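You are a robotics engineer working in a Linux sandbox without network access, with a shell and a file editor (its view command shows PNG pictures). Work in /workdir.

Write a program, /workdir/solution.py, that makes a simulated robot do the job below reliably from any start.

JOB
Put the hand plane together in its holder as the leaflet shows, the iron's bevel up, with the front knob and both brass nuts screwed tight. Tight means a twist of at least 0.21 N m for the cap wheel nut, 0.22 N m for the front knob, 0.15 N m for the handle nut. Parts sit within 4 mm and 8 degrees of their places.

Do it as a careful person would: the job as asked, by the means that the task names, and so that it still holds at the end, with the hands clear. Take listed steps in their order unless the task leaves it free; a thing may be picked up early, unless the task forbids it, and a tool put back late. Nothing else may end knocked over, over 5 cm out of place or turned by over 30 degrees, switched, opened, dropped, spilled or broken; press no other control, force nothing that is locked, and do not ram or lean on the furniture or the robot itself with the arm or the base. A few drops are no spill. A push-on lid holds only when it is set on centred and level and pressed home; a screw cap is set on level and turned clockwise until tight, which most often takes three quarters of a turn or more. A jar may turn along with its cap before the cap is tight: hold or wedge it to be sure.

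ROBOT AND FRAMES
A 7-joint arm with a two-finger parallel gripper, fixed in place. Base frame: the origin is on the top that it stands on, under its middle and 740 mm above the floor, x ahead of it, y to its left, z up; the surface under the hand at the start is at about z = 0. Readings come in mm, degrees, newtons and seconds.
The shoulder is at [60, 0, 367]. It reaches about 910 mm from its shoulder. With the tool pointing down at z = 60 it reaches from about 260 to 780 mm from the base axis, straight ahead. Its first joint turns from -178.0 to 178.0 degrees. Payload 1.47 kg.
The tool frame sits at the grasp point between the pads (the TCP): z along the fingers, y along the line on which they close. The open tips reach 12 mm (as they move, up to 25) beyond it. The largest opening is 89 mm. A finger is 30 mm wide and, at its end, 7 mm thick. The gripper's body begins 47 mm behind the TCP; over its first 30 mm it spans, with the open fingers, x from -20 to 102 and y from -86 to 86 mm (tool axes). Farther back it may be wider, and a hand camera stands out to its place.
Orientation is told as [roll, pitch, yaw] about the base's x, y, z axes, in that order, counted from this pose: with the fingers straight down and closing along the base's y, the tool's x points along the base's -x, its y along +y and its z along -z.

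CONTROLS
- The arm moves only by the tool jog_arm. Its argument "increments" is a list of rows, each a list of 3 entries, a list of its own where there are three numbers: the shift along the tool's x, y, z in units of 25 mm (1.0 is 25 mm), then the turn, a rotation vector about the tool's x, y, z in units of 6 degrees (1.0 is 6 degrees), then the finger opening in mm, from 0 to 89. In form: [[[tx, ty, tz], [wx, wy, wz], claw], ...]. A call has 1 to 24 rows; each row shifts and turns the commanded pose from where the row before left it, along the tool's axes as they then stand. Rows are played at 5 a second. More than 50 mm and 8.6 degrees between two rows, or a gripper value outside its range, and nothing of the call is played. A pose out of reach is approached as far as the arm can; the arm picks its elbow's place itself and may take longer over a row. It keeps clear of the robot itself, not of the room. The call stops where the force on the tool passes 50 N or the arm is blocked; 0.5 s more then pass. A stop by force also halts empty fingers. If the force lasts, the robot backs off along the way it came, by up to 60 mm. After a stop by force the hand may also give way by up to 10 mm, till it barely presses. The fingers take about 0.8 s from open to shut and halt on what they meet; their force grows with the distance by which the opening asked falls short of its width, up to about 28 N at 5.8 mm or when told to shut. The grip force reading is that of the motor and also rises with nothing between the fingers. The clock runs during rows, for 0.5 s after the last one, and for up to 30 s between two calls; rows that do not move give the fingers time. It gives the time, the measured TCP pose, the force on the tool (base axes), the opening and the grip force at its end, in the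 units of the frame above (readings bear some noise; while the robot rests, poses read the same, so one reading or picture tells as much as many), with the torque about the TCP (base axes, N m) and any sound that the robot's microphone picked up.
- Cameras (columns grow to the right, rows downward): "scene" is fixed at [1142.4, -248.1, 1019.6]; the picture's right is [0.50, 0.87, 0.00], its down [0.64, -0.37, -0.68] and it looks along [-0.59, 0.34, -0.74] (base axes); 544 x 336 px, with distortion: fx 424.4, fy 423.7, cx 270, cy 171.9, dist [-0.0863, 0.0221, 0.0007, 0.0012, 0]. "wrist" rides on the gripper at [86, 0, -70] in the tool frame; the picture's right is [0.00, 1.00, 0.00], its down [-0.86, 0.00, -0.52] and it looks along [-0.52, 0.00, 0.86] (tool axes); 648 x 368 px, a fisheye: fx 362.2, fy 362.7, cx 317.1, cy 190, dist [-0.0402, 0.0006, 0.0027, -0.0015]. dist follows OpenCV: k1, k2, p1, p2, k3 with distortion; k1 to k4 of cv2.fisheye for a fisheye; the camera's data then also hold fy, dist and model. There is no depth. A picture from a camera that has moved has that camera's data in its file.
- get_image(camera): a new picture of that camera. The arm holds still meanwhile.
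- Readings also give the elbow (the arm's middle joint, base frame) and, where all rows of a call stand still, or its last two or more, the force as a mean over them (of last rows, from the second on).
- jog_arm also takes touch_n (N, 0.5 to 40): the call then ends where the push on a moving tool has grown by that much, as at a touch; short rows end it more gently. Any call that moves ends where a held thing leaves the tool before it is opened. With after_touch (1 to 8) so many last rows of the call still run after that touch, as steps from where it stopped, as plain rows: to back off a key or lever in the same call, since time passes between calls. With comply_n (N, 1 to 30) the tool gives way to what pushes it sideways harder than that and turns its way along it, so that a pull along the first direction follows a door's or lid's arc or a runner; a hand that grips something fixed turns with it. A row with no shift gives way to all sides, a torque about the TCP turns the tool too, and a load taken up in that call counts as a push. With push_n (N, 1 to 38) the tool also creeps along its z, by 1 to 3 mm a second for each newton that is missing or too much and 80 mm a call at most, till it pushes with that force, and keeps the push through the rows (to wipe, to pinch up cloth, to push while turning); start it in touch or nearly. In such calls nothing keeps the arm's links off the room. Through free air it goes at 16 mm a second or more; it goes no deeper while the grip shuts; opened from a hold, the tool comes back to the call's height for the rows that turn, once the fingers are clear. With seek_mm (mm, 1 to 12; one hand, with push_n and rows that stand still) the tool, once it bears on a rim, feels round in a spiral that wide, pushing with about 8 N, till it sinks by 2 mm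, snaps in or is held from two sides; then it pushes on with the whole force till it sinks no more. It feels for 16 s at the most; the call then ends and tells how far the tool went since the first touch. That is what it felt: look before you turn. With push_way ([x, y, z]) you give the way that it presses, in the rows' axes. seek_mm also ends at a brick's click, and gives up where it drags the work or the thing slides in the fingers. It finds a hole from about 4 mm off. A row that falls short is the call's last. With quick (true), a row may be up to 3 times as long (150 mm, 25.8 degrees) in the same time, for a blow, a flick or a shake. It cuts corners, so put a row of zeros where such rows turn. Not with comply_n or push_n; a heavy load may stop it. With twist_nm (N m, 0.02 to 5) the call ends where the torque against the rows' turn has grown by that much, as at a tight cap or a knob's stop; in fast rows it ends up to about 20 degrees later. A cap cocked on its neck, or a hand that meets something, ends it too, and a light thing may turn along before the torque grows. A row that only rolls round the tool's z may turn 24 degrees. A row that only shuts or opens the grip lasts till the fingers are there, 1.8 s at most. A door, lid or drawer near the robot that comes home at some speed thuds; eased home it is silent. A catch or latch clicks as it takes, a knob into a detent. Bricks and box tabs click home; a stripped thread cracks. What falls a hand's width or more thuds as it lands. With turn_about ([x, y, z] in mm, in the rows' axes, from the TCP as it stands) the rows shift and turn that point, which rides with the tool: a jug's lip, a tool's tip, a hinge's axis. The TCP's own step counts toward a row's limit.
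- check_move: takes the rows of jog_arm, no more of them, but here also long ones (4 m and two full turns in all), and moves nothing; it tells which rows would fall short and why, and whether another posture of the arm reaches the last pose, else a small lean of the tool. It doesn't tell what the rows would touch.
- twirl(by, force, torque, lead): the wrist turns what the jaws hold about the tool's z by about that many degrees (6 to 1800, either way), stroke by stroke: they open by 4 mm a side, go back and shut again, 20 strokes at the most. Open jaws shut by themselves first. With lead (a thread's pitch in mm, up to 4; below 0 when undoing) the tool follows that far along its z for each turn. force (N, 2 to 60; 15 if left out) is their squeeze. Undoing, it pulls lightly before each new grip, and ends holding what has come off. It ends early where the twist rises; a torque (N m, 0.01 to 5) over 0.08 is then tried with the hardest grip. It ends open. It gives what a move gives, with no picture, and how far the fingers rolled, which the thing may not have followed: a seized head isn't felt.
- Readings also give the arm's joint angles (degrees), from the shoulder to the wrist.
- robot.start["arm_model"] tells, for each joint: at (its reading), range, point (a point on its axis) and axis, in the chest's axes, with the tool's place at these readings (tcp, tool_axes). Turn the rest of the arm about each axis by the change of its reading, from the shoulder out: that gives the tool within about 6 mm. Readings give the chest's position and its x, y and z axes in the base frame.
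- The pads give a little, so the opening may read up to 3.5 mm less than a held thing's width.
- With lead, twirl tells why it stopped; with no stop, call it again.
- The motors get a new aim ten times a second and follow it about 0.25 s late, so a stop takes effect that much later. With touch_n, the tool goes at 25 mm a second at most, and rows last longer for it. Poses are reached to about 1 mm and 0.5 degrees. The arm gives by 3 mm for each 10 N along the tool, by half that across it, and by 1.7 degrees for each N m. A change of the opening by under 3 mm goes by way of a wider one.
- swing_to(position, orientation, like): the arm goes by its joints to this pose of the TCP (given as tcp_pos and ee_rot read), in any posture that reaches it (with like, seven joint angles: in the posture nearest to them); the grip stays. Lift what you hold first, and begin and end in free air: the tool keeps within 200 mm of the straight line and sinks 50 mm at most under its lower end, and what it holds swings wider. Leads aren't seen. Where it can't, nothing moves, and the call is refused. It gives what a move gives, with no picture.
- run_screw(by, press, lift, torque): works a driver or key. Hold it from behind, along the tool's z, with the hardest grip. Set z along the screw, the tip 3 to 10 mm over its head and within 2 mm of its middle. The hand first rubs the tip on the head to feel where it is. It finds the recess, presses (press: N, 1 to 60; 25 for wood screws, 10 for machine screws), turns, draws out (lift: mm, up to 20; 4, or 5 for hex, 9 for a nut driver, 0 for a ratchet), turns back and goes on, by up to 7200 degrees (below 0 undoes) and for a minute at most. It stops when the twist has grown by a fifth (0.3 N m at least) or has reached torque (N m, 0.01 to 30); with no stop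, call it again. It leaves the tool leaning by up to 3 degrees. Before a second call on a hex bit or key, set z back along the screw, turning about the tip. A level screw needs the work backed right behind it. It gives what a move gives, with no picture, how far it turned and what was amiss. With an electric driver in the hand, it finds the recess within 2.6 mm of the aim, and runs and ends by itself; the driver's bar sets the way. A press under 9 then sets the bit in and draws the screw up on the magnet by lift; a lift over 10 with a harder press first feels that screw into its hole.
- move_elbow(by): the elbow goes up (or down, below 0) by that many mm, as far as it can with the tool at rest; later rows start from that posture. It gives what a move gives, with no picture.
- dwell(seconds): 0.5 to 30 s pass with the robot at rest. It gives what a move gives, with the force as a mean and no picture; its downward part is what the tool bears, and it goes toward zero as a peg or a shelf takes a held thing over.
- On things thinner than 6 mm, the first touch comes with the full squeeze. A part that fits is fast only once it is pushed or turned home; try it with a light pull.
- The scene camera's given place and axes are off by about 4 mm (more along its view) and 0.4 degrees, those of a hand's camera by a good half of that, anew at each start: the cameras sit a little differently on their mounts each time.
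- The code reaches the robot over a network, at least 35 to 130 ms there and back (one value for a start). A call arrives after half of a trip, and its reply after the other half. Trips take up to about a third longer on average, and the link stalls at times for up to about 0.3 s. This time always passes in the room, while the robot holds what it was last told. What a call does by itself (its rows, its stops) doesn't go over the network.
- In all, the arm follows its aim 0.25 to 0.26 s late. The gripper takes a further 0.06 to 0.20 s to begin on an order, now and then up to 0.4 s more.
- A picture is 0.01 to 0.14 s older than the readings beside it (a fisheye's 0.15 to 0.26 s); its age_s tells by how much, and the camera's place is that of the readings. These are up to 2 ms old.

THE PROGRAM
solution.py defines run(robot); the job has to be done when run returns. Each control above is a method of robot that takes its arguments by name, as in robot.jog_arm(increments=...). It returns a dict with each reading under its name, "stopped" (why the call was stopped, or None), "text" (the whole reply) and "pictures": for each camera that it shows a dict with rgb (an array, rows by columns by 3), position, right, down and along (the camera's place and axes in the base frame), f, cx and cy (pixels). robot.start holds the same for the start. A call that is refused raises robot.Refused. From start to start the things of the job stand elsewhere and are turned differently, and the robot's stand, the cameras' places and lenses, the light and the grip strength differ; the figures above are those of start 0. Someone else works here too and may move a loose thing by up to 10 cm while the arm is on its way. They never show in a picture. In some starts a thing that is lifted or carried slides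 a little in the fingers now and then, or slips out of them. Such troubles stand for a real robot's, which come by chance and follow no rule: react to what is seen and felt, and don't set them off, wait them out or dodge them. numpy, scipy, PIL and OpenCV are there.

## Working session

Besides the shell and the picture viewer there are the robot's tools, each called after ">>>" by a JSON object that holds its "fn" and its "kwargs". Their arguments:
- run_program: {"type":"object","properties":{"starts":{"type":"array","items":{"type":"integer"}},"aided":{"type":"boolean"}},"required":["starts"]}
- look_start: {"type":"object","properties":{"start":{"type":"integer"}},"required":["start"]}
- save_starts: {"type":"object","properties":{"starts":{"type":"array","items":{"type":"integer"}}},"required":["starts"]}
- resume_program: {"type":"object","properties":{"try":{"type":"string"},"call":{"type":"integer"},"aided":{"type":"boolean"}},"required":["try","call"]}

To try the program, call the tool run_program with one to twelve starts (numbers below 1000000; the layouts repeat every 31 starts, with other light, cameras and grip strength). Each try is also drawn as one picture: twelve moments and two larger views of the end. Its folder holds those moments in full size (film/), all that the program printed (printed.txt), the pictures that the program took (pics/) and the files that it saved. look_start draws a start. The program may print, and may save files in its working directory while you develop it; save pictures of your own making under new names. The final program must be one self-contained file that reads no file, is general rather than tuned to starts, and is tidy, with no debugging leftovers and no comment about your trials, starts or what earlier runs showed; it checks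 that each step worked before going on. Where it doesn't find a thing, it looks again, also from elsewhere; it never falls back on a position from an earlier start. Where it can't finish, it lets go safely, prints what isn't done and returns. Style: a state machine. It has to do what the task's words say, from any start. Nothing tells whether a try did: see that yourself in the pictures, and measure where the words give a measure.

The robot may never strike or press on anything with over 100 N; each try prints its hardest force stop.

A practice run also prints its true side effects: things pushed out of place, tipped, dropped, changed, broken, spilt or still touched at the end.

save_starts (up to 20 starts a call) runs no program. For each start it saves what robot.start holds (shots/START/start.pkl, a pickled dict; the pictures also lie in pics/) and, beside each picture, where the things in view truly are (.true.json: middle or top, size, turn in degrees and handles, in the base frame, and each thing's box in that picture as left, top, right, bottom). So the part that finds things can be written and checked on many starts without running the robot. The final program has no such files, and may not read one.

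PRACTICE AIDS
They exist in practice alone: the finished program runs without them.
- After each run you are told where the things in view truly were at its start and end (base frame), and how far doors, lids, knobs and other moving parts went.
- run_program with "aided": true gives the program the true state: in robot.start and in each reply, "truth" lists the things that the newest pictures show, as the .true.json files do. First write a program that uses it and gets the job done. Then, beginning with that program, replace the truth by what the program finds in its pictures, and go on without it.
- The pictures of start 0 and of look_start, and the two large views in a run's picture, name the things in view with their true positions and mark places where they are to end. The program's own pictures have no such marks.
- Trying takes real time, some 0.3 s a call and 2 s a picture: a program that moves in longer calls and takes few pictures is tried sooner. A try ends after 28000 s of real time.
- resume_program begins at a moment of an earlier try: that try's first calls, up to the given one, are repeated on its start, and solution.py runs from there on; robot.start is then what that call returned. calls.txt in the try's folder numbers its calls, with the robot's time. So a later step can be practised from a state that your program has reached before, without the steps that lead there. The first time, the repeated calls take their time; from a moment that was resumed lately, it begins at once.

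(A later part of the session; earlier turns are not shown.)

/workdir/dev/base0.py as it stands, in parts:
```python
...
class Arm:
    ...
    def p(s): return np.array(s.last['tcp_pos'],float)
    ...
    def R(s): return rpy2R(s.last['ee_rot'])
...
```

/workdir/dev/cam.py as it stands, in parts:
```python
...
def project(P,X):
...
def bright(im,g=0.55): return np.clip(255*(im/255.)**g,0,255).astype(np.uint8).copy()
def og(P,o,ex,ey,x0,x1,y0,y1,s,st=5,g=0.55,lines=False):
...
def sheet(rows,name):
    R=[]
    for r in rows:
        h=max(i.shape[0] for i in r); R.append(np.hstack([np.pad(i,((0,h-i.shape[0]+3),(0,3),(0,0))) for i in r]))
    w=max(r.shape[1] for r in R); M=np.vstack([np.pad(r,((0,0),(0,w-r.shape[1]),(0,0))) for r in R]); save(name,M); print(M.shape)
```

View /workdir/pics/o.png

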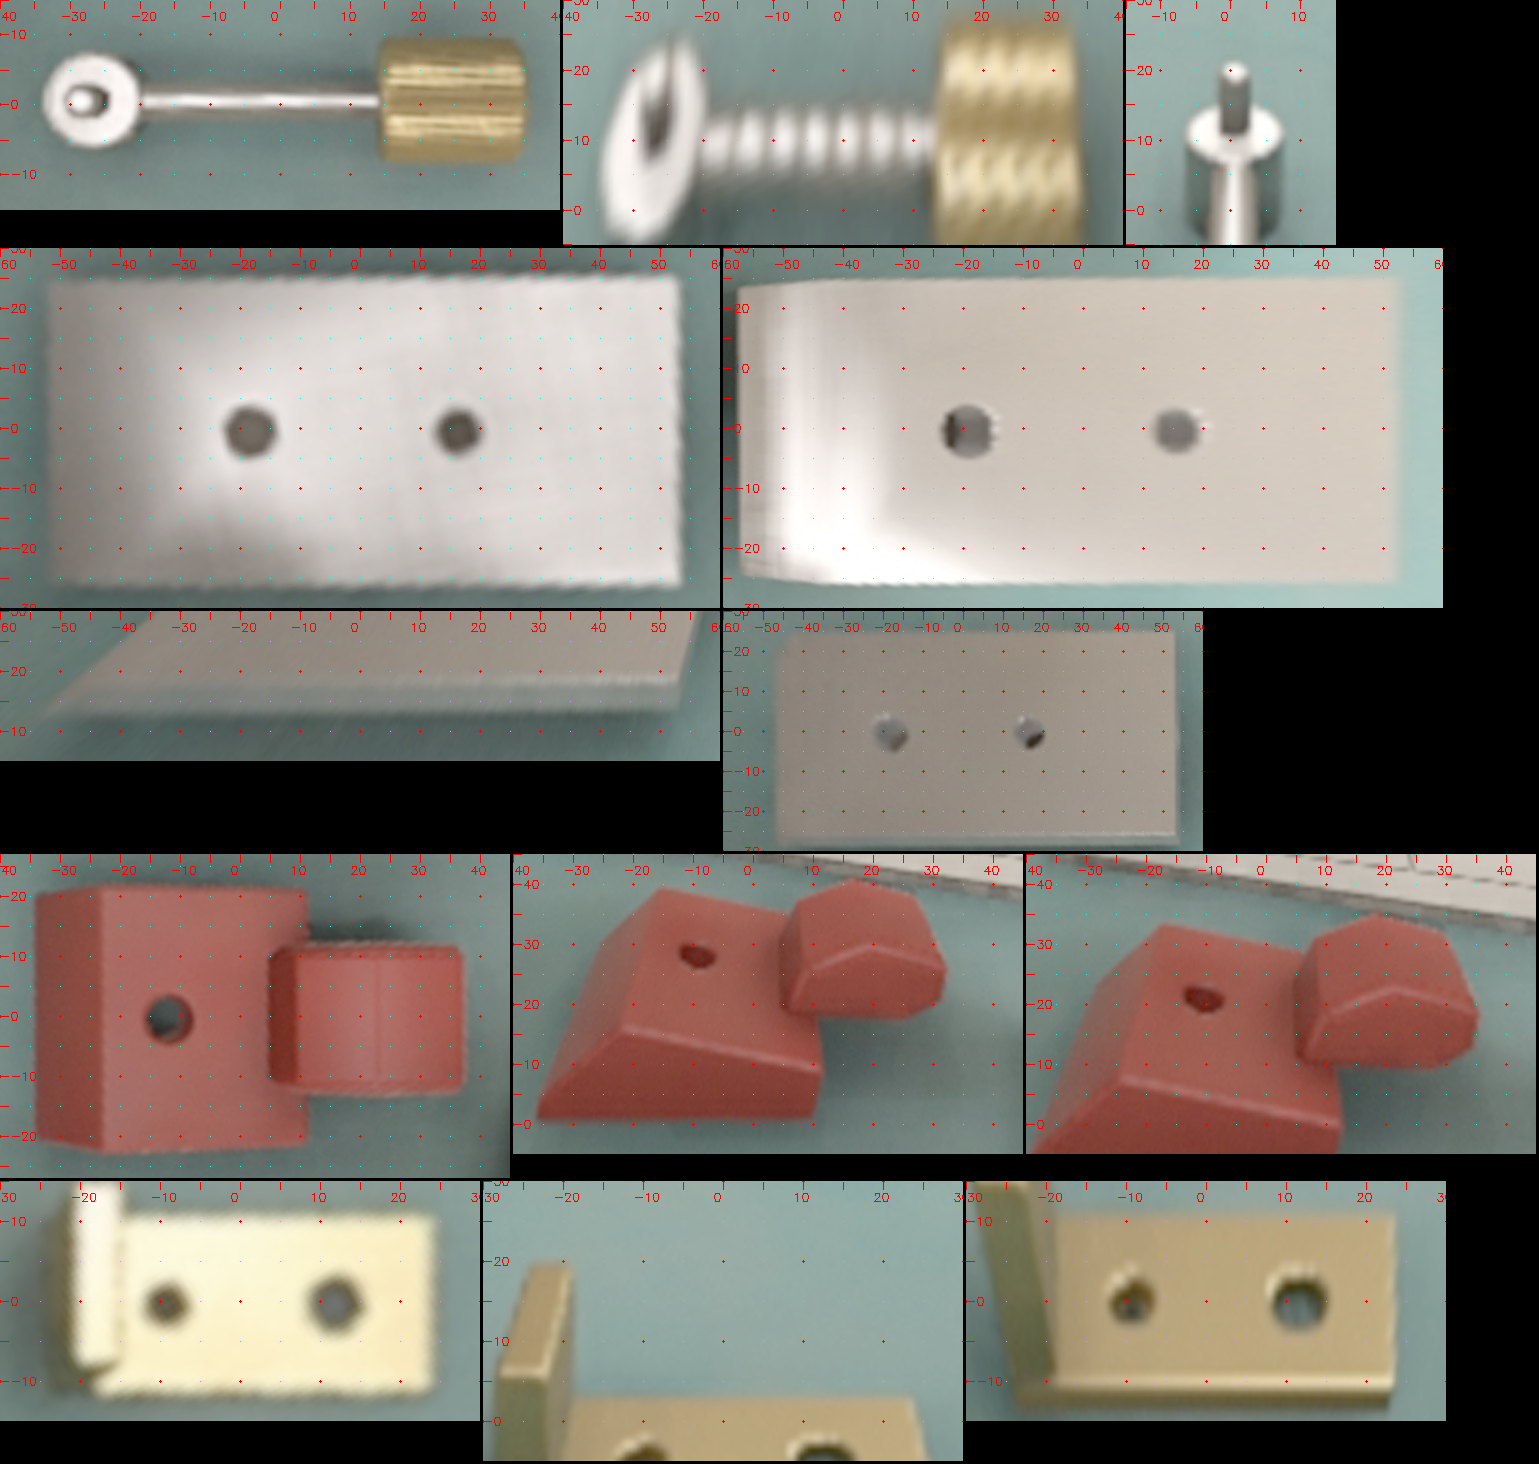

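```bash
cd /workdir
cd dev; python3 -c "
from cam import *
import json
D={p['tag']:p for p in pickle.load(open('cal005.pkl','rb'))}
T={t['name']:t for t in json.load(open('../shots/0/pics/000_scene.true.json'))['things']}
def fr(n):
    t=T[n];a=np.radians(t['yaw']);return np.array([t['centre'][0]+1.3,t['centre'][1]-1.9,0]),np.array([np.cos(a),np.sin(a),0]),np.array([-np.sin(a),np.cos(a),0]),np.array([0,0,1.])
n='plane handle';o,X,Y,Z=fr(n)
r1=[og(D[n+'0'],o+Z*100,X,Y,-40,45,-20,20,5),og(D[n+'1'],o-Y*10,X,Z,-45,45,-5,115,5),og(D[n+'2'],o-X*20,Y,Z,-20,20,-10,115,5),og(D[n+'2'],o+Z*11,X,Y,-45,-10,-20,20,7)]
def sil(n,k,h,w):
    o,X,Y,Z=fr(n);P=D[n+k];d=o-P['position'];d[2]=0;d/=np.linalg.norm(d); print(n,np.degrees(np.arctan2(P['position'][2]-h/2,np.linalg.norm((o-P['position'])[:2]))))
    return og(P,o,np.cross(d,Z),Z,-w,w,-12,h+12,6)
r2=[sil('front knob','1',53,22),sil('cap wheel nut','1',28,18)]
for n,h in (('front knob',53),('cap wheel nut',28)):
    o,X,Y,Z=fr(n); r2.append(og(D[n+'0'],o+Z*h,X,Y,-22,22,-22,22,6))
import PIL.Image as I
r3=[]
for s,c in ((7,(215,165)),(13,(0,0)),(29,(0,0)),(24,(0,0))):
    d=pickle.load(open(f'../shots/{s}/start.pkl','rb'));P=d['pictures']['scene'];u,v=project(P,[130,0,60]).astype(int)
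    r3.append(cv2.resize(bright(P['rgb'][max(0,v-70):v+70,max(0,u-70):u+70],.7),None,fx=2.6,fy=2.6,interpolation=cv2.INTER_CUBIC))
sheet([r1,r2,r3],'o')
"
```

```text
front knob 34.18237633911251
cap wheel nut 34.411586370778274
(1460, 1468, 3)
```

View /workdir/pics/o.png

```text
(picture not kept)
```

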